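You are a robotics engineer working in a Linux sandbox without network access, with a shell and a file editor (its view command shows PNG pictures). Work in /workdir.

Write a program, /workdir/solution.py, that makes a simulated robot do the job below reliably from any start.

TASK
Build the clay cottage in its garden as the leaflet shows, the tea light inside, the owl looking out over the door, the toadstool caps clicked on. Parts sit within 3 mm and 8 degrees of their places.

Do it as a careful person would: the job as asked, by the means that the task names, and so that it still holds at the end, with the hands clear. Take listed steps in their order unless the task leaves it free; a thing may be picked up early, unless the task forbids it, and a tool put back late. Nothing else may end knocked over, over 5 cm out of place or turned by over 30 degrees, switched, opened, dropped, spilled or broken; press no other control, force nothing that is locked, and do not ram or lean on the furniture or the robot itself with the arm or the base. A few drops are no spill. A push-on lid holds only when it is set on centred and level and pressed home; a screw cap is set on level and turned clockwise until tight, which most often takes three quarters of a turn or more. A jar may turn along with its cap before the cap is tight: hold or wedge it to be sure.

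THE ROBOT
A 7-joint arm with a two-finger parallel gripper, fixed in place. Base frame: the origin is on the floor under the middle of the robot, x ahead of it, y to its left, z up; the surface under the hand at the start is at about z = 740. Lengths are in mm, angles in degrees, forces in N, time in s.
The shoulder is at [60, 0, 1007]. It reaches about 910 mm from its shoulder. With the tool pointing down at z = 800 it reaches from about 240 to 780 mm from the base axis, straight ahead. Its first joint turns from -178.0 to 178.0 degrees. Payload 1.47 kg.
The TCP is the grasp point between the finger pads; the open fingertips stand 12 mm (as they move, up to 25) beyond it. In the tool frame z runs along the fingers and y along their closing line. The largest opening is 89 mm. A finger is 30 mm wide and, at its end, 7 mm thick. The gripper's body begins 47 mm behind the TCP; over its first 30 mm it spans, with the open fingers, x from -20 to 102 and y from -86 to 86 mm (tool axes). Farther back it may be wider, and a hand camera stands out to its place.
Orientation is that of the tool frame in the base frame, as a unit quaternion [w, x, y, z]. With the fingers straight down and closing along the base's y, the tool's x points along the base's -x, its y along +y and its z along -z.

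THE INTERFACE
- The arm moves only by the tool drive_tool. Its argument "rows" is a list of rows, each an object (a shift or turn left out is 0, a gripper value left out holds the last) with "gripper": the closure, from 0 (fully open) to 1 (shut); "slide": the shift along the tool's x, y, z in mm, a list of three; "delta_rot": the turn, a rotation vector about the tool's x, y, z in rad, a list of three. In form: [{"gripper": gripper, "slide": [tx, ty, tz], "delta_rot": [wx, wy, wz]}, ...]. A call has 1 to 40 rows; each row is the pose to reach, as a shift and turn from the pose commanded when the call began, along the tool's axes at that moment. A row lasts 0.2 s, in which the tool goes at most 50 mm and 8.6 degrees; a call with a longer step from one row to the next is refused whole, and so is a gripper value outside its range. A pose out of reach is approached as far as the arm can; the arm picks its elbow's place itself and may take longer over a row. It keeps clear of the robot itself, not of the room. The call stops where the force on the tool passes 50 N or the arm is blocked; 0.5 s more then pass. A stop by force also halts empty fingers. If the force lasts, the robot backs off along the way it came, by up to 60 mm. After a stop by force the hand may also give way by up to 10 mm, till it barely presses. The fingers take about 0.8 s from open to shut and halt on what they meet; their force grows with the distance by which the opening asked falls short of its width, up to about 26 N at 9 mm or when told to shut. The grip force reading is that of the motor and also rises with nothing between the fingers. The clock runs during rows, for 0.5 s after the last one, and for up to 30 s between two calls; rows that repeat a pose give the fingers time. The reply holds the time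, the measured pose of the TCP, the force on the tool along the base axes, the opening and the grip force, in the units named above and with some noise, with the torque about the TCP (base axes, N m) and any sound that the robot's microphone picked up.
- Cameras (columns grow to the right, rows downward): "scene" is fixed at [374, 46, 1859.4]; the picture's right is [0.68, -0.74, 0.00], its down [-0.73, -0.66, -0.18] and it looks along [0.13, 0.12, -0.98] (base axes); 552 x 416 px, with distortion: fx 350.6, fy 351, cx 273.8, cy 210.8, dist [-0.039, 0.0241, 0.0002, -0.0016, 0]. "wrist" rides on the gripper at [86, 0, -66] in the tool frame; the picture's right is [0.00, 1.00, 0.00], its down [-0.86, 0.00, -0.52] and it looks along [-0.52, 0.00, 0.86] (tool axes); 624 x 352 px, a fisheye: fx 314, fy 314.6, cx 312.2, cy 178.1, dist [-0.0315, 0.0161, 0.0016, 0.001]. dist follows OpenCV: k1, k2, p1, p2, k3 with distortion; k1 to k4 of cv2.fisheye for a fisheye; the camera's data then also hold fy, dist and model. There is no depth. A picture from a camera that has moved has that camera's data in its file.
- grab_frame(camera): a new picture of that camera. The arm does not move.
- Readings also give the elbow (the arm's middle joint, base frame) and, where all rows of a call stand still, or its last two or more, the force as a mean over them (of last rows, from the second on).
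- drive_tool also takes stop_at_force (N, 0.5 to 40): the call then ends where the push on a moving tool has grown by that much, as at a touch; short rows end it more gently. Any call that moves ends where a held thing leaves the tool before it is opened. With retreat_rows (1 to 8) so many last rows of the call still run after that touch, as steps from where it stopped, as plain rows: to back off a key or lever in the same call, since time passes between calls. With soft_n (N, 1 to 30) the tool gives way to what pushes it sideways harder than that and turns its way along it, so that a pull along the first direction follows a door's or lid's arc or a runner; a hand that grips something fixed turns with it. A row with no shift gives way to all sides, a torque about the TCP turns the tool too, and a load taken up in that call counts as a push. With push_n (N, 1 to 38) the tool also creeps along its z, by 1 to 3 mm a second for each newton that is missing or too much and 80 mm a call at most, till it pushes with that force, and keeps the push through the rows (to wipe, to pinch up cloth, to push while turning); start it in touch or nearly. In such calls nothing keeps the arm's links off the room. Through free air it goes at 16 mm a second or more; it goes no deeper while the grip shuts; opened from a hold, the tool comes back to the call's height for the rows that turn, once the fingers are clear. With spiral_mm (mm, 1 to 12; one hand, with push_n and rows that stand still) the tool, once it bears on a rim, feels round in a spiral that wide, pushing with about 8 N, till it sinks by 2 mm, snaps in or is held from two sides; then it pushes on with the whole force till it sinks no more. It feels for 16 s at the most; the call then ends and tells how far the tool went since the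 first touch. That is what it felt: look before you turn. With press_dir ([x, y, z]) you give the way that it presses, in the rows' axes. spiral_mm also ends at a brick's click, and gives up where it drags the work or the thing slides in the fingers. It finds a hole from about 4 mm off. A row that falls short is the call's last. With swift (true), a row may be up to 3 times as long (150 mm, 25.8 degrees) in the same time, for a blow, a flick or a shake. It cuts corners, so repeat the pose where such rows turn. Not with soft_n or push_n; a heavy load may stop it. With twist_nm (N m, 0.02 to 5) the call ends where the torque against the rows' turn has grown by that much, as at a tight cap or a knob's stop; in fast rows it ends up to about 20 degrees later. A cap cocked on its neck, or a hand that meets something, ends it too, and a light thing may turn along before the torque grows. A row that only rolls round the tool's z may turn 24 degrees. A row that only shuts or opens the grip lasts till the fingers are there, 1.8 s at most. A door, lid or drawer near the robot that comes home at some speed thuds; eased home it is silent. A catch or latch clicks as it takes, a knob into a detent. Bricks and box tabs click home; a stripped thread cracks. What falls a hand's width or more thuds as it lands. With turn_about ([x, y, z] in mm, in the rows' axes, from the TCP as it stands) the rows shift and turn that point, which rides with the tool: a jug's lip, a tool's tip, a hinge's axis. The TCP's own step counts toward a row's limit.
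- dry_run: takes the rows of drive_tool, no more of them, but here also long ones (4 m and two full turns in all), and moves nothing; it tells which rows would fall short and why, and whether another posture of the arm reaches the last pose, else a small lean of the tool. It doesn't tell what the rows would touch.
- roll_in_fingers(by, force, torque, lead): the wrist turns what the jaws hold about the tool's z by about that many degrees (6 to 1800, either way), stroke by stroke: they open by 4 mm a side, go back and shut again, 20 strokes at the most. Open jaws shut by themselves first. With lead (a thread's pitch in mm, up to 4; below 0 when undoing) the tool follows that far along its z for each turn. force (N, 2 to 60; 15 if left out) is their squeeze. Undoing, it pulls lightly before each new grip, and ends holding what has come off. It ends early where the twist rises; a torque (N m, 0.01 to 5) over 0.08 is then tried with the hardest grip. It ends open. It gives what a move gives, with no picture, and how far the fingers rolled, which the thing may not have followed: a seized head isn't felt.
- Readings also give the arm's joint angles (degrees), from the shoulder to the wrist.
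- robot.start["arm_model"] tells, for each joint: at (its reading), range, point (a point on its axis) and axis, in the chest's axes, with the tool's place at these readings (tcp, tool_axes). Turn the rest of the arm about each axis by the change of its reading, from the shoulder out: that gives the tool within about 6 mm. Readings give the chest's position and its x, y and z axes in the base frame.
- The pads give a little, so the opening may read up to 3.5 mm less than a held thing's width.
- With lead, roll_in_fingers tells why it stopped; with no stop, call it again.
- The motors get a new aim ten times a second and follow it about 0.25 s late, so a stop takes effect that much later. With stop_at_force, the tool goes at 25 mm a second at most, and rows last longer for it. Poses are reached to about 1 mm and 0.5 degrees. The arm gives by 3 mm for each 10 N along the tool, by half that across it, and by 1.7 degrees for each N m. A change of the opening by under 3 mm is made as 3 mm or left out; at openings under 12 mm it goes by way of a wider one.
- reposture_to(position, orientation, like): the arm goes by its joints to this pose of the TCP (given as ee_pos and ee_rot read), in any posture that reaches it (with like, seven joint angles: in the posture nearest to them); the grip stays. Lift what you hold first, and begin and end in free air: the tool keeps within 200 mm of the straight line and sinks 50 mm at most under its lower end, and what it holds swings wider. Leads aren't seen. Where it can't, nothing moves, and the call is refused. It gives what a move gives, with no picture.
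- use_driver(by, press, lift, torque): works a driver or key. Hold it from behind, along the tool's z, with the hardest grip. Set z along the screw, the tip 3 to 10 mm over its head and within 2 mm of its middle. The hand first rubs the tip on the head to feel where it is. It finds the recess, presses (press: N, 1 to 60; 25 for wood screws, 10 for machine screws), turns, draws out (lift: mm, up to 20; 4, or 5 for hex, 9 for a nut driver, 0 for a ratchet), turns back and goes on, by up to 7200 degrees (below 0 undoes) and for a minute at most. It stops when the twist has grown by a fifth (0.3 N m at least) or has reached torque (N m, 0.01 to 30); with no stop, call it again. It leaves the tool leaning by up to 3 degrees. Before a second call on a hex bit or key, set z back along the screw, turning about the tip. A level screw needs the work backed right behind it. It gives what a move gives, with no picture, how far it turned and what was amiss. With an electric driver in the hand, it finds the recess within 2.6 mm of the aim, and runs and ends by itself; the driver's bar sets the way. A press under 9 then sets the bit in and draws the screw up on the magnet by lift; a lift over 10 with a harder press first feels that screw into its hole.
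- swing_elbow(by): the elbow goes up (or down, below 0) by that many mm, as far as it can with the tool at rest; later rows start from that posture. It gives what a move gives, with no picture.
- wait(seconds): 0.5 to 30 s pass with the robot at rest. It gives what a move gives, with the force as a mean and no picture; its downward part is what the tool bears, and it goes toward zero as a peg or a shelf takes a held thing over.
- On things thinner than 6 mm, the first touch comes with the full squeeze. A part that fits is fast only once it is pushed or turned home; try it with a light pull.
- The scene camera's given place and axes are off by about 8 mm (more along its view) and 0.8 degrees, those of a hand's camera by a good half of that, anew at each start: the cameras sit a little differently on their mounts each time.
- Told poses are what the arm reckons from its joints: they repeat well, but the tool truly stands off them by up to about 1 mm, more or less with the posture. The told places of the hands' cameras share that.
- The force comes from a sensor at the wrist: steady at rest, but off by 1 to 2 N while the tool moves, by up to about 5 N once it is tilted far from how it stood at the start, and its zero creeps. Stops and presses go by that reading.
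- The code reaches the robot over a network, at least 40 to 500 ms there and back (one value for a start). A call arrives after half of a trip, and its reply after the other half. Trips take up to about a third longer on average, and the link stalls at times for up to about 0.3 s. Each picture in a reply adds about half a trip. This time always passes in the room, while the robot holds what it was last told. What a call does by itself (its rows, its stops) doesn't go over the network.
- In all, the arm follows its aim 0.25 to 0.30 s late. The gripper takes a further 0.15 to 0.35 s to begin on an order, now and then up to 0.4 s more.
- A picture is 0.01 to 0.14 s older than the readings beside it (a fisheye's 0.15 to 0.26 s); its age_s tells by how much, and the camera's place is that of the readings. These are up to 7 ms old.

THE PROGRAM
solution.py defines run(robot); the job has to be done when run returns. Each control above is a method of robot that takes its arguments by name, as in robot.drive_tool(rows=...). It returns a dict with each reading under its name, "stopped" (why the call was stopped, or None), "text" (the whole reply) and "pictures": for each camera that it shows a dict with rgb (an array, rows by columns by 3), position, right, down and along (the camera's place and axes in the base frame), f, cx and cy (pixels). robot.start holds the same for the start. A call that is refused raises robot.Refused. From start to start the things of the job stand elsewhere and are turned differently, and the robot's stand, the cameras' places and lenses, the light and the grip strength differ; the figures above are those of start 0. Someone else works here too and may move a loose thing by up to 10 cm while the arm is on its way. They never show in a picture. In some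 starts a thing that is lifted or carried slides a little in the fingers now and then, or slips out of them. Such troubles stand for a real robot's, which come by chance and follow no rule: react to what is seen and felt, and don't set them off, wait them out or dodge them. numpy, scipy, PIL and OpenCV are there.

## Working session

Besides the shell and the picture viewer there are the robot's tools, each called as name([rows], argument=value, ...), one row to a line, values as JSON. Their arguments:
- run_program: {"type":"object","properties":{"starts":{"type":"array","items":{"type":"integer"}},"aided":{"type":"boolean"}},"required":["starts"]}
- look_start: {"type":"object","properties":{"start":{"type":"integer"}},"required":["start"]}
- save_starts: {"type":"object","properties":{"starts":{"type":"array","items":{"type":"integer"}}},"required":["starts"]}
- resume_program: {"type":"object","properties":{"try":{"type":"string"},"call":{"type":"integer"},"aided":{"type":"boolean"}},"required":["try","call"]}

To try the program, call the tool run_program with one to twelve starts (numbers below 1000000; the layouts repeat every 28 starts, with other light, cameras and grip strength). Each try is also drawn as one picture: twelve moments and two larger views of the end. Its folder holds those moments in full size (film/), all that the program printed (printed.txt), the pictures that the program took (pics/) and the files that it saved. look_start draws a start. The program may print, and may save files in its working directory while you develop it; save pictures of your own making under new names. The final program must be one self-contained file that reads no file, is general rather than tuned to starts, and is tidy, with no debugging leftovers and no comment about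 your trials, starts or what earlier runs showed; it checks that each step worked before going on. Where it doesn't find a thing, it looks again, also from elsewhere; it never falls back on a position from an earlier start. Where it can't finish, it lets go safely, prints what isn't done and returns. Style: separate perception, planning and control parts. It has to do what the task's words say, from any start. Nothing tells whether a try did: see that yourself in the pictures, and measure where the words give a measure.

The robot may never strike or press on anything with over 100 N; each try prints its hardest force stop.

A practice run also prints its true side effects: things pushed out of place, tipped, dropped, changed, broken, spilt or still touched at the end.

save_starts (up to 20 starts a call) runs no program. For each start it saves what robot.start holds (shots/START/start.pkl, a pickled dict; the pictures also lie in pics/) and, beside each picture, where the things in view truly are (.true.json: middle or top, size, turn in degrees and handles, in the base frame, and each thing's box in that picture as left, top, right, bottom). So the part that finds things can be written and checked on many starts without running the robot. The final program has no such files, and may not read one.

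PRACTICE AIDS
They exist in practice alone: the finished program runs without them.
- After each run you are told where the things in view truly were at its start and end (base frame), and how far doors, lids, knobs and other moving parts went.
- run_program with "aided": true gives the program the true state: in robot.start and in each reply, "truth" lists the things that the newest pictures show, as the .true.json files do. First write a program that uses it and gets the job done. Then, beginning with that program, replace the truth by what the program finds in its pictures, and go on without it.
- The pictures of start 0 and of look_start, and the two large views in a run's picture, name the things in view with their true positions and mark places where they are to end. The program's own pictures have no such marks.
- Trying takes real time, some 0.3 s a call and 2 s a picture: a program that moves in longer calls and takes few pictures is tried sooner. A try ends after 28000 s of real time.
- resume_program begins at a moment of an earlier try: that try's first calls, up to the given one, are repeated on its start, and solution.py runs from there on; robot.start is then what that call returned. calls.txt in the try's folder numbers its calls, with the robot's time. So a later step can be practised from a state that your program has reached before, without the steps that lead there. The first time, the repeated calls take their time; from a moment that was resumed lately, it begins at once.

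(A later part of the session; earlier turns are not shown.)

```bash
cd /workdir && cat src/f_control.py
```

```text
# ======================================================================================
# Control: the arm, the camera, and moving about among the things.
# ======================================================================================


class Trouble(Exception):
    """Something did not go as planned."""


class OutOfReach(Trouble):
    """The arm fell short of a pose."""


class Arm:
    """Moves the tool to poses in the base frame and keeps the latest readings.

    Rows count from the commanded pose, which is never told: it is reckoned here as aim.
    """

    LAG = np.array([0.8, 0.8, 0.8, 0.33, 0.33, 0.33])

    def __init__(self, robot):
        self.robot, self.sounds = robot, ""
        self._read(robot.start)
        self.aim = self.pose

    def _read(self, reply):
        self.pose = shift(*reply["ee_pos"])
        self.pose[:3, :3] = Rotation.from_quat(np.roll(reply["ee_rot"], -1)).as_matrix()
        self.opening, self.joints, self.stopped = reply["opening"], reply["joint angles"], reply["stopped"]
        self.fell_short = "out of reach" in reply["text"]
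        self.sounds += reply.get("heard") or ""
        note(reply=reply)

    def _call(self, control, **arguments):
        try:
            self._read(control(**arguments))
        except self.robot.Refused as refusal:
            raise Trouble(f"a move was refused ({refusal})") from None

    def _reckon(self, poses):
        aim = poses[-1]
        if self.stopped:
            aim = min(poses, key=lambda pose: np.linalg.norm(difference(pose, self.pose)))
            way = unit(poses[-1][:3, 3] - poses[len(poses) // 2 - 1][:3, 3])
            aim = shift(*way * (way @ (self.pose - aim)[:3, 3])) @ aim
        lag = difference(aim, self.pose)
        self.aim = aim @ step(lag - np.clip(lag * (0.9, 0.9, 0.9, 1, 1, 1), -self.LAG, self.LAG))

    def drive(self, poses, opening=None, **options):
        """Runs one row for each pose; tells whether nothing stopped them."""
        for first in range(0, len(poses), 40):
            rows, some = [], poses[first:first + 40]
            for pose in some:
                delta = difference(self.aim, pose)
                rows.append({"slide": delta[:3].tolist(), "delta_rot": np.radians(delta[3:]).tolist()})
                if opening is not None:
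                    rows[-1]["gripper"] = float(np.clip(1 - opening / 89, 0, 1))
            self._call(self.robot.drive_tool, rows=rows, **options)
            self._reckon([self.aim] + some)
            if self.stopped:
                return False
            if self.fell_short and np.abs(difference(some[-1], self.pose)).max() > 3:
                raise OutOfReach("the arm fell short")
        return True

    def follow(self, path, speed=40.0, opening=None):
        poses = timed([self.aim] + list(path), speed)
        if not self.drive(poses + poses[-1:] * 2, opening):
            raise Trouble(f"the arm was stopped ({self.stopped})")

    def lift(self, height, speed):
        self.follow(rise(self.aim, self.aim[2, 3] + height)[1:], speed)

    def sink(self, goal, point, speed, force):
        """Feels its way straight down until a point that rides with the tool is where it would be at goal.

        Tells whether it touched something on the way.
        """
        x, y, z = apply(goal, point) - self.pose[:3, :3] @ point - self.aim[:3, 3]
        heights = np.r_[0, np.linspace(0, z, int(abs(z) / speed) + 2), z]
        return not self.drive([shift(x, y, height) @ self.aim for height in heights], stop_at_force=force)

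    def set_opening(self, opening):
        self.drive([self.aim] * 2, opening)

    def reposture(self, pose, joints):
        orientation = np.roll(Rotation.from_matrix(pose[:3, :3]).as_quat(), 1)
        self._call(self.robot.reposture_to, position=pose[:3, 3].tolist(), orientation=orientation.tolist(),
                   like=[float(angle) for angle in joints])
        self._reckon([pose])


class Camera:
    """The camera on the hand, with what has been learnt about its mount and its colours."""

    def __init__(self, robot, arm):
        self.robot, self.arm = robot, arm
        self.mount = inverse(arm.pose) @ View(robot.start["pictures"]["wrist"]).told
        self.correction, self.table = np.eye(4), tone_of(TABLE_COLOUR)

    def view(self):
        view = View(self.robot.grab_frame(camera="wrist")["pictures"]["wrist"], self.correction)
        self.arm.pose = view.told @ inverse(self.mount)
        fingers = Shape(*[(part, HOLE) for part in finger_solids(self.arm.opening)], spacing=50)
        view.hand = [Body("fingers", fingers, self.arm.pose)]
        return view

    def maps(self, views):
        return [ColourMap(view, self.table) for view in views]


class World:
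    """What stands on the table, as far as it is known, which seats have their parts, and where parts were lost."""

    def __init__(self):
        self.standing, self.seated, self.lost = [], {}, []

    def bodies(self, *apart):
        return [body for thing in self.standing for body in thing.with_riders() if body not in apart]

    def named(self, name):
        return next((body for body in self.bodies() if body.name == name), None)

    def loose(self, name):
        return [body for body in self.bodies(*self.seated.values()) if body.name == name]

    def missing(self, name):
        return sum(seat.name == name and seat not in self.seated for seat in SEATS) - len(self.loose(name))

    def support(self, part):
        """The body on which a part stands; None for the table."""
        return next((body for body in self.bodies() if part in body.riders), None)

    def add(self, part, support=None):
        (support.riders if support else self.standing).append(part)

    def remove(self, part):
        support = self.support(part)
        (support.riders if support else self.standing).remove(part)

    def lose(self, part):
        self.remove(part)
        self.lost.append(part)

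    def terrain(self, *apart):
        return Terrain(self.bodies(*apart))


class Pilot:
    """Brings the hand, and the body that it holds in the tool frame, from place to place without a touch."""

    REST_RADIUS, REST_HEIGHT, MOST_WINDING = 400.0, 1110.0, 35.0

    def __init__(self, arm, camera, world):
        self.arm, self.camera, self.world = arm, camera, world
        self.held = None

    def _points(self, opening):
        points = hand_points(round(max(self.arm.opening, opening or 0)))
        return np.vstack([points, apply(self.held.pose, self.held.shape.points)]) if self.held else points

    def _fly(self, goal, opening):
        legs = plan_route(self.arm.aim, self.arm.joints[6], goal, self.world.terrain(), self._points(opening))
        if legs is None:
            raise Trouble("there is no clear way")
        for leg, new_opening in zip(legs, (None, opening, opening)):
            if np.abs(difference(leg[0], leg[-1])).max() > 0.5 or len(leg) > 2:
                self.arm.follow(leg[1:], opening=new_opening)

    def travel(self, goal, opening=None):
        try:
            self._fly(goal, opening)
        except OutOfReach:
            self.rest()
            self._fly(goal, opening)

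    def rest(self):
        """Goes up and back from the work, into a plain posture."""
        with contextlib.suppress(OutOfReach):
            self.arm.lift(max(self.REST_HEIGHT - self.arm.aim[2, 3], 1), 40.0)
        azimuth, twist = azimuth_of(self.arm.aim[:3, 3]), np.clip(self.arm.joints[6], -120, 120)
        self.arm.reposture(from_polar(azimuth, self.REST_RADIUS, self.REST_HEIGHT, 0, 0, twist),
                           [azimuth, 0, 0, 100, 0, 80, twist])

    def unwind(self):
        """The arm's spare joint winds up as it works, and would bring the others to their stops."""
        if abs(self.arm.joints[2]) > self.MOST_WINDING:
            self.rest()

    def look_at(self, point, distance, like=None, opening=None):
        like = self.arm.aim if like is None else like
        pose = plan_look(point, distance, like, self.camera.mount, self.world.terrain(), self._points(opening))
        if pose is None:
            raise Trouble("there is no place to look from")
        self.travel(pose, opening)
        return self.camera.view()


# ======================================================================================
# Control: looking for things, and keeping the world up to date.
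# ======================================================================================


class Scout:
    """Decides where to look, and enters what it sees in the world."""

    # A sweep looks straight down from an outer and an inner ring: the tool's radius and its azimuths.
    RINGS = ((590, range(90, -61, -30)), (420, range(-45, 91, 45)))
    SWEEP_HEIGHT, SWEEP_LEAN, SWEEP_OFFSETS = 1130, -31, (0, -15, 10)
    LIKELY, FOUND, SURE, SEEN = 0.3, 0.48, 0.58, 0.35

    def __init__(self, pilot):
        self.pilot, self.arm, self.camera, self.world = pilot, pilot.arm, pilot.camera, pilot.world
        self.views, self.offsets = [], itertools.cycle(self.SWEEP_OFFSETS)

    def sweep(self):
        """Takes views of the whole table, each time from other places than the last."""
        self.views, offset = [], next(self.offsets)
        for radius, azimuths in self.RINGS:
            for azimuth in azimuths:
                pose = from_polar(azimuth + offset, radius, self.SWEEP_HEIGHT, 0, self.SWEEP_LEAN, 0)
                self.pilot.travel(pose, FULL_OPENING)
                self.views.append(self.camera.view())

    def survey(self):
        """Finds the plate, learns the camera's true place from it, and then finds everything else."""
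        for _ in self.SWEEP_OFFSETS:
            self.sweep()
            found = search(new_body("plate"), self.camera.maps(self.views), [], most=2)
            note("plate", [round(float(s.score), 2) for s in found])
            if found and found[0].score > self.LIKELY:
                break
        else:
            raise Trouble("the garden plate is not to be found")
        plate = found[0].body
        self.world.add(plate)
        self.camera.table = table_tone(self.views, plate)
        leaflet = search_leaflet(self.camera.maps(self.views), [plate])[0].body
        self.world.add(leaflet)
        self.calibrate(plate)
        leaflet.move_to(search_leaflet(self.camera.maps(self.views), [plate])[0].body.pose)
        self.find_missing()
        for _ in self.SWEEP_OFFSETS[1:]:
            if any(self.world.missing(name) for name in PARTS):
                self.take_stock()

    def calibrate(self, plate):
        views = []
        for twist, lean in ((-130, 0), (-65, -25), (0, 0), (65, -25), (130, 0)):
            like = from_polar(azimuth_of(plate.middle), 0, 0, 0, 0, twist) @ turn(y=-lean)
            views.append(self.pilot.look_at(plate.pose[:3, 3], 270, like))
        self.camera.correction, pose = calibrate_camera(views + self.views, plate)
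        plate.move_to(pose)
        note("calibration", difference(np.eye(4), self.camera.correction), pose[:3, 3], yaw_of(pose))

    def find_missing(self):
        maps = self.camera.maps(self.views)
        if not self.world.named("rack"):
            rack = new_body("rack")
            rack.riders = [new_body(name, shift(0, slot * RACK_PITCH, RACK_FLOOR)) for name, slot in RACKED]
            found = search(rack.as_one(), maps, self.world.bodies())
            note("rack", [round(float(s.score), 2) for s in found])
            if found and found[0].score > self.LIKELY:
                rack.move_to(found[0].body.pose)
                self.world.add(rack)
        doubtful = []
        for name in filter(self.world.missing, PARTS):
            found = search(new_body(name), maps, self.world.bodies())
            note(name, [round(float(s.score), 2) for s in found], found[0].body.pose[:2, 3] if found else "")
            for sighting in found[:self.world.missing(name)]:
                if sighting.score > self.SURE:
                    self.world.add(sighting.body)
                elif sighting.score > self.LIKELY:
                    doubtful.append(sighting.body)
        for body in doubtful:
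            self.look_closer(body)

    def finds_toppled(self, lost, maps):
        """Enters a slab in the world if it shows about where it was lost, however it has come to rest."""
        fit = search_toppled(lost, nearest(lost, maps, 4), self.world.bodies())
        part = lost.at(fit.pose)
        note("TOPPLED", lost.name, round(fit.score, 2), part.middle, round(tilt_of(part.pose)))
        found = fit.score > self.LIKELY and not intrudes(part, self.world.bodies()) and self.measure(part)
        if found:
            self.world.add(part)
        return found

    def measure(self, part):
        """Corrects all of a part's pose by close views; tells whether they show it."""
        fit = fit_freely(part, list(self.close_ups(part, TOOL_DOWN, 0)), self.world.bodies(part))
        note("measure", part.name, round(fit.score, 2), difference(part.pose, fit.pose))
        part.move_to(fit.pose)
        return fit.score > self.FOUND

    def look_closer(self, body):
        """Enters a body in the world if nearer views bear it out."""
        views = [self.pilot.look_at(body.middle, 260, turn(z=turned) @ self.arm.aim) for turned in (0, 60)]
        sighting = confirm(body, self.camera.maps(views), self.world.bodies())
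        note("CLOSER", body.name, round(float(sighting.score), 2))
        if sighting.score > self.FOUND:
            self.world.add(sighting.body)

    def take_stock(self):
        """Looks over the table again: forgets what is gone from its place, and finds it anew."""
        self.sweep()
        maps, world = self.camera.maps(self.views), self.world
        for fixture in filter(None, map(world.named, ("plate", "rack"))):
            self.check_fixture(fixture, maps)
        for part in world.bodies():
            if world.support(part) and world.support(part).name == "rack":
                self.check_racked(part, maps)
        world.lost = [part for part in world.lost if part.name in EDGE_HOLDS and world.missing(part.name)
                      and not self.finds_toppled(part, maps)]
        for part in list(world.standing):
            if part.name in PARTS and not part.toppled and showing(part, maps, world.bodies(part)):
                self.check_loose(part, maps)
        self.find_missing()

    def check_fixture(self, fixture, maps):
        whole, others = fixture.as_one(), self.world.bodies(*fixture.with_riders())
        sighting = confirm(whole, maps, others)
        note("stock", fixture.name, round(float(sighting.score), 2))
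        if sighting.score < self.FOUND:
            sighting = max([sighting] + search(whole, maps, others), key=lambda sighting: sighting.score)
        if sighting.score > self.FOUND:
            fixture.move_to(sighting.body.pose)

    def check_loose(self, part, maps):
        sighting = confirm(part, maps, self.world.bodies(part))
        note("stock", part.name, round(float(sighting.score), 2))
< truncated lines 333-378 >
...t)
        if not rack:
            return self.follow_up(part, view, 6)
        if not self.follow_up(rack, view, 5):
            return False
        fit = self.fit(part, view, (3, 0.2, 0.02, 0.02, 0.02, 0.05), (8, 0, 0, 0, 0, 0))
        if fit.score > self.SEEN:
            part.move_to(fit.pose)
        return fit.score > self.SEEN

    def pinpoint(self, part, like, opening):
        """Finds exactly where a part is, or gives it up as lost."""
        rack = self.world.support(part)
        views = self.close_ups(part, turn(z=40) @ like if rack else like, opening)
        if not (self.measure(part) if part.toppled else any(self.shows_standing(part, view) for view in views)):
            self.world.lose(part)
            raise Trouble(f"the {part.name} is not where it was")

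    def still_there(self, part):
        return self.fit(part, self.camera.view(), (0.5, 0.5, 0.3, 0.05, 0.05, 0.3)).score > self.SEEN

    def shows_seated(self, part):
        """Whether any of a few close views shows a part in its seat."""
        for view in self.close_ups(part, self.arm.aim, self.arm.opening):
            self.follow_up(self.world.named("plate"), view, 4)
            fit = self.fit(part, view, (0.3, 0.3, 0.02, 0.02, 0.02, 0.2 * (SYMMETRY[part.name] != ROUND)))
            if fit.score > self.SEEN:
                part.move_to(fit.pose)
                return True
        return False

    def find_heading(self, part):
        """Corrects the heading of a seated part, by the middle one of what a few close views tell."""
        angles = []
        for view in self.close_ups(part, self.arm.aim, self.arm.opening):
            self.follow_up(self.world.named("plate"), view, 4)
            fit = self.fit(part, view, (0.6, 0.6, 0.1, 0.02, 0.02, 10), (0, 0, 0, 0, 0, 12))
            if fit.score > self.SEEN:
                angles.append(wrap(yaw_of(fit.pose) - yaw_of(part.pose)))
        note("HEADING", np.array(angles))
        part.move_to(part.pose @ turn(z=np.median(angles or [0])))

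    def shows_stray(self, name):
        """Whether the table shows one more of a kind of part than is known."""
        self.sweep()
        found = search(new_body(name), self.camera.maps(self.views), self.world.bodies())
        return any(sighting.score > self.SURE for sighting in found)


# ======================================================================================
# Control: the work itself.
# ======================================================================================


@dataclass
class Load:
    """A part in the hand: its grip, where it came from, and the opening at which the fingers met it."""
    part: Body
    grip: Grip
    support: Body
    origin: np.ndarray
    opening: float


class Builder:
    """Puts the kit together, part by part."""

    ATTEMPTS, STAGES, PROBES, TURNS = 6, 4, 26, 3
    HOME, BESIDE, MOST_SLIDE, ASKEW = 2.5, 3.5, 13.0, 3.5
    GENTLE, FIRM, PRESSES = 3.0, 9.0, (14, 26, 40)

    def __init__(self, robot):
        self.arm, self.world = Arm(robot), World()
        self.camera = Camera(robot, self.arm)
        self.pilot = Pilot(self.arm, self.camera, self.world)
        self.scout = Scout(self.pilot)
        self.load, self.done = None, []

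    def build(self):
        self.scout.survey()
        for seat in SEATS:
            self.fill(seat)
            self.done.append(seat)

    def fill(self, seat):
        for attempt in range(self.ATTEMPTS):
            try:
                if attempt:
                    self.put_back()
                    self.pilot.rest()
                    self.scout.take_stock()
                self.bring(seat)
                self.inspect(seat)
                if seat.swivels:
                    self.straighten(seat)
                if seat.clicks:
                    self.click(self.world.seated[seat])
                return
            except Trouble as trouble:
                print(f"{seat.name}: {trouble}")
                note("TROUBLE", trouble)
        raise Trouble(f"the {seat.name} could not be put in its place")

    def bring(self, seat):
        for _ in range(self.STAGES):
            if seat not in self.world.seated:
                self.fetch(seat)
        if seat not in self.world.seated:
            raise Trouble("it cannot be got into a handy position")

    def fetch(self, seat):
        """Takes a part to its seat or, if no grip suits both ends of that way, to a handier place on the table."""
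        host = self.world.named(seat.host)
        target = host.pose @ seat.pose
        plans = []
        for part in self.world.loose(seat.name):
            terrain = self.world.terrain(part)
            tips = (0, 3, -3, 6, -6) if self.world.support(part) else (0,)
            direct = plan_transfer(part, [target], seat.depth, terrain, tips)
            plans.append((direct, part, host))
            if not direct or direct.cost > 2 * STAGING_COST:
                places = self.scout.free_places(part)
                staged = plan_staging(part, places, target, seat.depth, terrain, tips)
                if part.toppled and not staged:
                    staged = plan_laying(part, places, target, seat.depth, terrain)
                plans.append((staged, part, None))
        if not any(transfer for transfer, _, _ in plans):
            raise Trouble("there is no way to grip it" if plans else "it is not to be seen")
        transfer, part, support = min((plan for plan in plans if plan[0]), key=lambda plan: plan[0].cost)
        note("==", part.name, round(transfer.cost, 1), "w", transfer.grip.width, "lean", round(180 - tilt_of(transfer.grip.tool)),
             "tip", transfer.tip, "STAGING" * (support is None), [p[0] and round(float(p[0].cost), 1) for p in plans])
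        self.pilot.unwind()
        self.take(part, transfer)
        if support:
            self.put(transfer.target, host, seat.depth, seat.ledge)
            part.move_to(host.pose @ seat.pose)
            self.world.seated[seat] = part
        else:
            self.put(transfer.target)
        self.withdraw(transfer.grip)

    def take(self, part, transfer):
        grip, support = transfer.grip, self.world.support(part)
        part.move_to(transfer.source)
        for _ in range(2):
            self.scout.pinpoint(part, transfer.tool_at(part.pose), transfer.opening)
            self.approach(part, transfer)
            if self.scout.still_there(part):
                break
        self.grasp(part, transfer)
        self.world.remove(part)
        astray = difference(self.arm.pose, transfer.tool_at(part.pose)) * (1, 0, 1, 0, 1, 0)
        self.pilot.held = part.at(step(astray) @ inverse(grip.tool))
        self.load = Load(part, grip, support, part.pose, self.arm.opening)
        self.arm.sounds = ""
        self.arm.lift(12, 4.0)
        self.check_hold()

    def approach(self, part, transfer):
        self.pilot.travel(raised(transfer.tool_at(part.pose), transfer.grip.depth + 5), transfer.opening)

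    def grasp(self, part, transfer):
        if self.arm.sink(transfer.tool_at(part.pose), np.zeros(3), 3.0, 4):
            raise Trouble("the fingers met something on their way down")
        self.arm.set_opening(transfer.grip.width - SQUEEZE if part.name in TAPERED else 0)
        note("gripped", self.arm.opening, transfer.grip.width, difference(transfer.tool_at(part.pose), self.arm.pose))
        if abs(self.arm.opening - transfer.grip.width) > 3.5:
            self.arm.set_opening(transfer.opening)
            raise Trouble("it is not between the fingers")

    def check_hold(self):
        if abs(self.arm.opening - self.load.opening) > 3:
            raise Trouble("it has slipped")

    def aim_at(self, support):
        """Looks past the held part at what it is to sit on."""
        view = self.camera.view()
        view.hand.append(self.pilot.held.at(self.arm.pose @ self.pilot.held.pose))
        base = self.world.named("rack" if support.name == "rack" else "plate")
        if not self.scout.follow_up(base, view, 3):
            raise Trouble(f"the {base.name} is not where it was")
        if support is not base:
            self.scout.follow_up(support, view, 1)

    def put(self, target, support=None, depth=0.0, ledge=0.0):
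        """Sets the held part down at a pose, on the table or into the guides of a support, and opens the fingers."""
        self.pilot.travel(raised(target, depth + HOVER) @ inverse(self.pilot.held.pose))
        if support:
            relative = inverse(support.pose) @ target
            self.aim_at(support)
            target = support.pose @ relative
            self.insert(target, depth + HOVER, ledge)
        else:
            self.touch_down(target, HOVER)
        self.arm.set_opening(self.load.grip.opening(RELEASE_GAP))
        self.unload(target, support)

    def unload(self, pose, support):
        self.load.part.move_to(pose)
        self.world.add(self.load.part, support)
        self.load = self.pilot.held = None

    def held_from(self, target):
        """The held part's pose in the frame of a target."""
        return inverse(target) @ self.arm.pose @ self.pilot.held.pose

    def lower(self, target, force):
        """Lowers the held part towards a pose until it bears with a force; gives its height above that pose."""
        held = self.pilot.held
        self.arm.sink(raised(target, -6) @ inverse(held.pose), held.pose[:3, 3], 1.0, force)
        self.check_hold()
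        note("lower", force, difference(target, self.arm.pose @ held.pose), self.arm.sounds)
        return self.held_from(target)[2, 3]

    def touch_down(self, target, height):
        """Brings the held part to a height above a pose, and lowers it gently from there."""
        start = raised(target, height) @ inverse(self.pilot.held.pose)
        self.arm.follow([raised(self.arm.aim, max(start[2, 3] - self.arm.aim[2, 3] - 3, 0)), start], 3.0)
        return self.lower(target, self.GENTLE)

    def insert(self, target, clear, ledge):
        """Feels for the way in: a part that stays on a rim under a push is lifted and tried a little aside.

        A part that has slid in the fingers stops short although it is home. So one that stops a little short is
        also set on the ledge beside the seat, which tells how low it hangs.
        """
        hunt, rim, home, gauged = Hunt(self.pilot.held.shape), 0.0, self.HOME, False
        for _ in range(self.PROBES):
            offset = hunt.likeliest()
            note("probe", difference(np.eye(4), offset)[[0, 1, 5]])
            if self.touch_down(target @ offset, clear) < home:
                return
            landing, height = self.held_from(target), self.lower(target @ offset, self.FIRM)
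            if height < home:
                return
            if height < rim - 6:
                hunt = Hunt(self.pilot.held.shape)
            rim, clear = height, height + 4
            if height < self.MOST_SLIDE and not gauged:
                clear, gauged = clear + ledge, True
                home += max(self.touch_down(target @ shift(y=self.BESIDE), clear) - ledge, 0)
                note("gauge", round(home - self.HOME, 1), "APPLIED" * bool(home - self.HOME > 2))
            if height > home:
                hunt.missed(offset, landing)
        raise Trouble("it does not go in")

    def withdraw(self, grip):
        self.arm.lift(grip.depth + 5, 8.0)

    def put_back(self):
        """Returns what is in the hand to where it came from, or notes that it was lost under the hand."""
        load = self.load
        if load:
            self.arm.set_opening(0)
            if self.arm.opening > 2.5:
                load.opening = self.arm.opening
                self.put(load.origin, load.support, *[RACK_DEPTH * bool(load.support)] * 2)
                self.withdraw(load.grip)
            else:
                pose = self.arm.pose @ self.pilot.held.pose
                self.unload(raised(pose, load.origin[2, 3] - pose[2, 3]), None)
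                self.world.lose(load.part)

    def inspect(self, seat):
        """A part was felt to go home. If it can't be made out there, it must at least be nowhere else."""
        if not self.scout.shows_seated(self.world.seated[seat]):
            note("NOT SEEN SEATED")
            if self.scout.shows_stray(seat.name):
                self.world.remove(self.world.seated.pop(seat))
                raise Trouble("it has not stayed in its place")

    def straighten(self, seat):
        """Turns a part on its peg until it is seen to face its way."""
        part, host = self.world.seated[seat], self.world.named(seat.host)
        for _ in range(self.TURNS):
            self.scout.find_heading(part)
            error = wrap(yaw_of(part.pose) - yaw_of(host.pose @ seat.pose))
            transfer = plan_transfer(part, [part.pose @ turn(z=-error)], 0, self.world.terrain(part))
            note("STRAIGHTEN", round(error, 1), transfer and transfer.grip.width)
            if abs(error) < self.ASKEW or transfer is None:
                return
            self.approach(part, transfer)
            self.grasp(part, transfer)
            self.arm.follow([transfer.tool_at(transfer.target)], 3.0)
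            self.arm.set_opening(transfer.grip.opening(RELEASE_GAP))
            part.move_to(transfer.target)
            self.withdraw(transfer.grip)

    def click(self, part):
        """Presses a cap home with the shut fingertips, harder each time, until it is heard to snap."""
        tool = plan_press(part, self.world.terrain(part))
        if tool is None:
            raise Trouble("there is no room to press it")
        self.pilot.travel(raised(tool, HOVER), 0)
        stroke = press_stroke(tool)
        for force in self.PRESSES:
            self.arm.follow(stroke[:1], 3.0)
            self.arm.drive(stroke, stop_at_force=force)
            note("press", force, self.arm.sounds, difference(tool, self.arm.pose), self.arm.stopped)
            if "snap" in self.arm.sounds:
                break
        self.arm.follow([raised(tool, HOVER)], 6.0)
        if "snap" not in self.arm.sounds:
            raise Trouble("it does not click")

    def stand_clear(self):
        """Lets go of whatever is still held, as low as it will go, and takes the hand away."""
        with contextlib.suppress(Trouble):
            self.put_back()
        with contextlib.suppress(Trouble):
            if self.load:
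                self.arm.sink(raised(self.arm.aim, TABLE_Z - self.arm.aim[2, 3]), np.zeros(3), 3.0, 4)
                self.arm.set_opening(self.load.grip.opening(RELEASE_GAP))
            self.pilot.rest()


def run(robot):
    builder = Builder(robot)
    try:
        builder.build()
    except Exception as trouble:
        left = ", ".join(seat.name for seat in SEATS if seat not in builder.done)
        print(f"Stopped: {trouble}. Not done: {left}.")
    else:
        print("The cottage and its garden are built.")
    finally:
        builder.stand_clear()
```

```bash
cd /workdir && sed -n 325,385p src/f_control.py && cat src/b_kit.py
```

```text
        if sighting.score < self.FOUND:
            sighting = max([sighting] + search(whole, maps, others), key=lambda sighting: sighting.score)
        if sighting.score > self.FOUND:
            fixture.move_to(sighting.body.pose)

    def check_loose(self, part, maps):
        sighting = confirm(part, maps, self.world.bodies(part))
        note("stock", part.name, round(float(sighting.score), 2))
        if sighting.score > self.FOUND:
            part.move_to(sighting.body.pose)
        else:
            self.world.lose(part)

    def check_racked(self, part, maps):
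        """A slab that falls may leave its neighbours leaning, or knock them out of the rack."""
        fit = fit_in_slot(part, [m.view for m in nearest(part, maps, 4)], self.world.bodies(part))
        note("racked", part.name, round(fit.score, 2), difference(part.pose, fit.pose))
        if fit.score < self.SEEN:
            self.world.lose(part)
        elif part.at(fit.pose).toppled:
            part.move_to(fit.pose)

    def free_places(self, part):
        """Places near the plate where the table is bare and leaves room for a part and the fingers."""
        plate = self.world.named("plate")
        azimuth = azimuth_of(plate.middle)
        places = np.array([from_polar(azimuth + side, radius, TABLE_Z, 0, 0, 0)[:3, 3]
                           for side in range(-75, 76, 5) for radius in range(380, 621, 30)])
        disc = lathe([(share * min(part.shape.radius + 35, 85), 0) for share in (0.4, 0.8, 1.2, 1.6, 2)])
        bare = table_plan(self.camera.maps(self.views), lambda m: m.bare, places[:, None] + disc).mean(1)
        room = self.world.terrain(part).room([shift(*place) for place in places], disc + (0, 0, 1))
        places = places[(bare > 0.8) & (room >= 12)]
        return places[np.argsort(np.linalg.norm(places - part.middle, axis=1))][:6]

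    def fit(self, body, view, sigmas, spans=None):
        return fit_body([view], body, self.world.bodies(body), sigmas, spans)

    def follow_up(self, body, view, reach):
        """Corrects a body's place within reach of where it is thought to be; tells whether the view shows it."""
        turning = 0 if SYMMETRY[body.name] == ROUND else min(8.0, 80 * reach / body.shape.radius)
        fit = self.fit(body, view, (reach, reach, 0.1, 0.02, 0.02, turning), (reach, reach, 0, 0, 0, turning))
        if fit.score > self.SEEN:
            body.move_to(fit.pose)
        return fit.score > self.SEEN

    def close_ups(self, part, like, opening):
        """Views of a part from nearby, from one side after the other."""
        for turned, tilted in ((0, 0), (50, -20), (-50, -20)):
            yield self.pilot.look_at(part.middle, 130 + part.shape.radius, turn(z=turned) @ like @ turn(y=tilted),
                                     max(opening, 50))

    def shows_standing(self, part, view):
        """Corrects the place of a part on the table, or along its slot; tells whether the view shows it."""
        rack = self.world.support(part)
        if not rack:
            return self.follow_up(part, view, 6)
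        if not self.follow_up(rack, view, 5):
            return False
        fit = self.fit(part, view, (3, 0.2, 0.02, 0.02, 0.02, 0.05), (8, 0, 0, 0, 0, 0))
        if fit.score > self.SEEN:
            part.move_to(fit.pose)
# ======================================================================================
# The kit. Each shape stands on z = 0; the fronts of the plate, the gables and the owl face -y.
# ======================================================================================

TABLE_COLOUR = (128, 116, 106)
GRASS, GROOVE, FIR, HOLE = (130, 173, 101), (60, 88, 46), (56, 104, 74), (20, 25, 15)
CREAM, WHITE, STONE, PAPER = (236, 228, 204), (228, 228, 224), (160, 158, 155), (225, 220, 210)
DOWEL, OAK, BEAM, AMBER = (200, 175, 130), (175, 142, 100), (85, 58, 38), (225, 175, 60)
TILE, RED, CLAY, FEATHER, BLUE = (185, 76, 63), (205, 70, 62), (200, 130, 92), (172, 110, 72), (62, 100, 175)

PLATE_TOP, GROOVE_FLOOR, RACK_FLOOR = 14.0, 4.0, 6.0
HOUSE, TRUNK = (-42.0, 24.0), (72.0, 42.0)
STEMS, FENCE_SLOTS = ((52.0, -22.0), (96.0, -14.0)), ((-58.0, -74.0), (28.0, -74.0))
GABLE_OFFSET, WALL_OFFSET, RIDGE_PEG_OFFSET, RIDGE_TOP = 42.0, 40.0, 36.0, 76.5
RACK_PITCH, RACK_DEPTH = 52.0, 8.0


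def peg(at, bottom, top):
    return lathe([(6, bottom), (6, top - 1.5), (3.5, top)], at, 12), DOWEL


def arch(width, height, y):
    top = [(width / 2 * np.cos(a), height - width / 2 * (1 - np.sin(a))) for a in np.linspace(0, np.pi, 9)]
    return slab(top + [(-width / 2, 0), (width / 2, 0)], y)


def window(diameter, height, y):
    angles = np.arange(16) * np.pi / 8
    return slab(np.c_[np.cos(angles), np.sin(angles)] * diameter / 2 + (0, height), y), BEAM


def plate_shape():
    """Grooves and hollows are drawn on as dark patches, and a lighter one stands for each stepping stone."""
    corners = [(sx * (95 + 30 * np.cos(a)), sy * (62 + 30 * np.sin(a)), z) for sx in (-1, 1) for sy in (-1, 1)
               for a in np.linspace(0, np.pi / 2, 6) for z in (0, PLATE_TOP)]
    skin = (PLATE_TOP - 1, PLATE_TOP + 0.05)
    x, y = HOUSE
    hollows = [box(101.2, 10.2, skin) + (x, y + side * GABLE_OFFSET, 0) for side in (-1, 1)]
    hollows += [box(10.2, 2 * GABLE_OFFSET, skin) + (x + side * WALL_OFFSET, y, 0) for side in (-1, 1)]
    hollows += [box(29.2, 14.2, skin) + (x, y - GABLE_OFFSET, 0), lathe([(39.4, z) for z in skin], HOUSE)]
    hollows += [box(63.4, 15.4, skin) + (*slot, 0) for slot in FENCE_SLOTS]
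    stone = lathe([(1, PLATE_TOP - 1), (1, PLATE_TOP + 0.3)]) * (18, 12, 1)
    solids = [(np.array(corners), GRASS)] + [(hollow, GROOVE) for hollow in hollows]
    solids += [(apply(shift(x, y) @ turn(z=angle), stone), (185, 180, 170))
               for x, y, angle in ((-40, -34, 0), (-26, -48, -20), (-15, -62, 0))]
    solids += [(lathe([(19.6, PLATE_TOP), (16, 30)], TRUNK), (100, 65, 50)), peg(TRUNK, 30, 80)]
    for stem in STEMS:
        solids += [(lathe([(16, PLATE_TOP), (13.2, 32)], stem), (215, 210, 195)), peg(stem, 32, 39)]
    return Shape(*solids)


def rack_shape():
    cuts = [-18, -7.25, 7.25] + [k * RACK_PITCH + side * 5.2 for k in range(1, 5) for side in (-1, 1)] + [226]
    return Shape((box(70, (-18, 226), (0, RACK_FLOOR)), OAK),
                 *[(box(70, span, (0, 14)), OAK) for span in zip(cuts[::2], cuts[1::2])])


def gable_shape(*openings):
    solids = [(slab([(-50, 0), (50, 0), (50, 72), (0, 112), (-50, 72)], (-4.5, 4.5)), CREAM)]
    for side in (-1, 1):
        solids += [(box((side * a, side * b), (0, 9.3), (12, 68)), CREAM) for a, b in ((30.8, 34.9), (45.1, 49.3))]
    return Shape(*solids, *openings)


def roof_shape():
    def layer(side, low, high, y):
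        return slab([(side * 62, low), (side * 62, high), (0, low + 49.6), (0, high + 49.6)], y)

    solids = [(box(15.6, 109, (57, RIDGE_TOP)), TILE)]
    for side in (-1, 1):
        solids += [(layer(side, 8.5, 14.8, (-54.5, 54.5)), TILE),
                   (box(7.4, 7.4, (RIDGE_TOP, 85.8)) + (0, side * RIDGE_PEG_OFFSET, 0), DOWEL)]
        solids += [(layer(side, 0, 8.5, (end * 47.8, end * 54.5)), BEAM) for end in (-1, 1)]
    return Shape(*solids)


def owl_shape():
    solids = [(lathe([(21.4, 0), (21.4, 18), (19.6, 26), (19, 30), (18, 34.7)]), FEATHER),
              (oval((0, -9.8, 17), (13.4, 3, 11.5)), (215, 205, 185))]
    for side in (-1, 1):
        solids += [(lathe([(5.8, 33.7), (4.7, 38), (1.5, 41)], (side * 7.3, 0), 10), FEATHER),
                   (oval((side * 4.5, -8.4, 30.3), (8.2, 3, 8.2)), WHITE),
                   (oval((side * 10.7, 1, 17), (3, 12.2, 16.3)), (110, 65, 40))]
    return Shape(*solids, spacing=1.5)


def fence_shape():
    picket = slab([(-4.6, 10), (4.6, 10), (4.6, 35.8), (0, 42), (-4.6, 35.8)], (-2.9, 2.9))
    return Shape((box(62, 14, (0, 10.5)), WHITE), (box(48, 4.5, (16, 23)), WHITE),
                 *[(picket + (12 * k, 0, 0), WHITE) for k in range(-2, 3)])


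def turned_shape(profile, colour, *extras):
    return Shape((lathe(profile, sides=32), colour), *extras, spacing=1.5)


def bore(top):
    return lathe([(7.2, top - 1), (7.2, top + 0.05)], sides=16), HOLE


SHAPES = {
    "plate": plate_shape(),
    "rack": rack_shape(),
    "leaflet": Shape((apply(shift(z=3) @ turn(x=-30), box(420, (0, 2), (0, 297))), PAPER), spacing=6),
    "door": Shape((arch(28, 54, (-6.5, 6.5)), BLUE), spacing=1.5),
    "side wall": Shape((box(73.6, 9, (0, 72)), CREAM), window(29, 44, (-4.6, 4.6))),
    "doorway gable": gable_shape(window(22.3, 80, (-4.6, 0)), (arch(30.6, 55.4, (-4.6, 4.6)), (100, 88, 72))),
    "window gable": gable_shape(window(30, 48, (-4.6, 0))),
    "roof": roof_shape(),
    "owl": owl_shape(),
    "fence": fence_shape(),
    "chimney": Shape((box(22, 22, (0, 26)), STONE), (box(26, 26, (26, 30)), STONE), peg((0, 0), 30, 39), spacing=1.5),
    "tea light": turned_shape([(37, 0), (37, 19)], WHITE,
                              (lathe([(4.5, 19), (8.7, 25), (6, 30.5), (1, 36)], sides=12), AMBER)),
    "chimney pot": turned_shape([(16, 0), (16, 16)], CLAY, bore(16)),
    "large tier": turned_shape([(54, 0), (54, 9), (18, 20)], FIR, bore(20)),
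    "medium tier": turned_shape([(44, 0), (44, 9), (18, 20)], FIR, bore(20)),
    "small tier": turned_shape([(32, 0), (32, 10), (2, 34)], FIR),
    "cap": turned_shape([(30, 0), (30, 8.2), (27.6, 11), (23, 13.8), (16, 16), (2, 17.6)], RED),
}

# The smallest turn about z after which a part looks the same.
ROUND = 15
SYMMETRY = {"plate": 360, "rack": 360, "leaflet": 360, "doorway gable": 360, "window gable": 360, "owl": 360,
            "door": 180, "side wall": 180, "roof": 180, "fence": 180, "chimney": 90, "tea light": ROUND,
            "chimney pot": ROUND, "large tier": ROUND, "medium tier": ROUND, "small tier": ROUND, "cap": ROUND}

FULL_OPENING, TAKING_GAP, RELEASE_GAP = 88.0, 7.0, 3.5

# Fingers that shut all the way would shoot a slipping cone or dome out like a pip, so they close only a little past it.
TAPERED, SQUEEZE = ("large tier", "medium tier", "small tier", "cap"), 4.5


@dataclass
class Hold:
    """Two faces for the pads: their distance, the heights that the pads cover, the turns of the hand about the part,
    its offsets along the faces, which have a length, and its leans. These count in any of some frames on the part."""
    width: float
    lowest: float
    span: float
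    headings: tuple = (0,)
    cost: float = 0.0
    offsets: tuple = (0,)
    length: float = 0.0
    leans: tuple = (0, 3, -3, 8, -8, 16, -16, 24, -24, 32, -32, 40, -40, 48, -48)
    frames: tuple = (np.eye(4),)


def edge_hold(width, y, z, xs=(0,)):
    """A hold from behind a slab: across a rim that reaches between two values of y, at a height and at any of xs."""
    return Hold(width, 0, y[1] - y[0], (270,), frames=[shift(x, y[0], z) @ turn(x=-90) for x in xs])


HOLDS = {
    "door": [Hold(13, 34, 18)],
    "tea light": [Hold(37, 10, 9)],
    "doorway gable": [Hold(9, 87, 20, (0, 180))],
    "window gable": [Hold(9, 87, 20, (0, 180))],
    "side wall": [Hold(9, 54, 18)],
    "roof": [Hold(15.6, 60, 16, (90,)), Hold(79.4, 77.5, 8, cost=8)],
    "owl": [Hold(24, 8, 18, (90, 270)), Hold(21.4, 8, 18, (0, 180), 4)],
    "chimney": [Hold(26, 14, 16)],
    "chimney pot": [Hold(16, 3, 13)],
    "large tier": [Hold(54, 1.5, 7.5)],
    "medium tier": [Hold(44, 1.5, 7.5)],
    "small tier": [Hold(32, 1.5, 8.5)],
    "fence": [Hold(5.8, 18, 18, (0,), 0, (0, -12, 12, -21, 21), 57), Hold(57.2, 16, 18, (90,), 1, (0, -9, 9), 5),
              Hold(57.2, 27, 9, (90,), 2, (0, -6, 6, -12, 12), 5), Hold(55.7, 26, 10, (70, 110), 8)],
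    "cap": [Hold(30, 1.5, 6.5)],
}

# For slabs that have fallen over. A gable is too wide for the fingers, but each pair of its rails is not.
RAILS = edge_hold(18.5, (5.3, 9.3), 58, (-40, 40))
EDGE_HOLDS = {"door": edge_hold(28, (-5, 6.5), 41), "side wall": edge_hold(73.6, (-3, 4.5), 54),
              "doorway gable": RAILS, "window gable": RAILS}


@dataclass(eq=False)
class Seat:
    """A part's place in the frame of what it sits on.

    The part first meets its guides at depth above that place; well beside it, it lands at the height of ledge.
    One that clicks on stands there until it is pressed; one that swivels isn't kept from turning there.
    """
    name: str
    host: str
    depth: float
    ledge: float
    pose: np.ndarray
    clicks: bool = False
    swivels: bool = False


# In the leaflet's order.
SEATS = [
    Seat("tea light", "plate", 10, 10, shift(*HOUSE, GROOVE_FLOOR)),
    Seat("door", "plate", 10, 10, shift(*HOUSE, GROOVE_FLOOR) @ shift(y=-GABLE_OFFSET)),
    Seat("doorway gable", "plate", 54, 10, shift(*HOUSE, GROOVE_FLOOR) @ shift(y=-GABLE_OFFSET)),
    Seat("window gable", "plate", 10, 10, shift(*HOUSE, GROOVE_FLOOR) @ shift(y=GABLE_OFFSET) @ turn(z=180)),
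    *[Seat("side wall", "plate", 84, 68, shift(*HOUSE, GROOVE_FLOOR) @ shift(side * WALL_OFFSET) @ turn(z=90))
      for side in (-1, 1)],
    Seat("roof", "plate", 10, 8.5, shift(*HOUSE, 58.4)),
    Seat("owl", "roof", 9.5, 9.5, shift(0, -RIDGE_PEG_OFFSET, RIDGE_TOP), swivels=True),
    Seat("chimney", "roof", 9.5, 9.5, shift(0, RIDGE_PEG_OFFSET, RIDGE_TOP)),
    Seat("chimney pot", "chimney", 9, 9, shift(z=30)),
    Seat("large tier", "plate", 50, 50, shift(*TRUNK, 30)),
    Seat("medium tier", "plate", 30, 30, shift(*TRUNK, 50)),
    Seat("small tier", "plate", 10, 10, shift(*TRUNK, 70)),
    *[Seat("cap", "plate", 5.3, 5.3, shift(*stem, 33.7), clicks=True) for stem in STEMS],
    *[Seat("fence", "plate", 10, 10, shift(*slot, GROOVE_FLOOR)) for slot in FENCE_SLOTS],
]
RACKED = [("door", 0), ("side wall", 1), ("side wall", 2), ("doorway gable", 3), ("window gable", 4)]

# In the order in which they are looked for: what is easy to tell comes first.
PARTS = ["roof", "large tier", "medium tier", "small tier", "tea light", "fence", "cap", "owl", "chimney pot",
         "chimney", "door", "doorway gable", "window gable", "side wall"]
```

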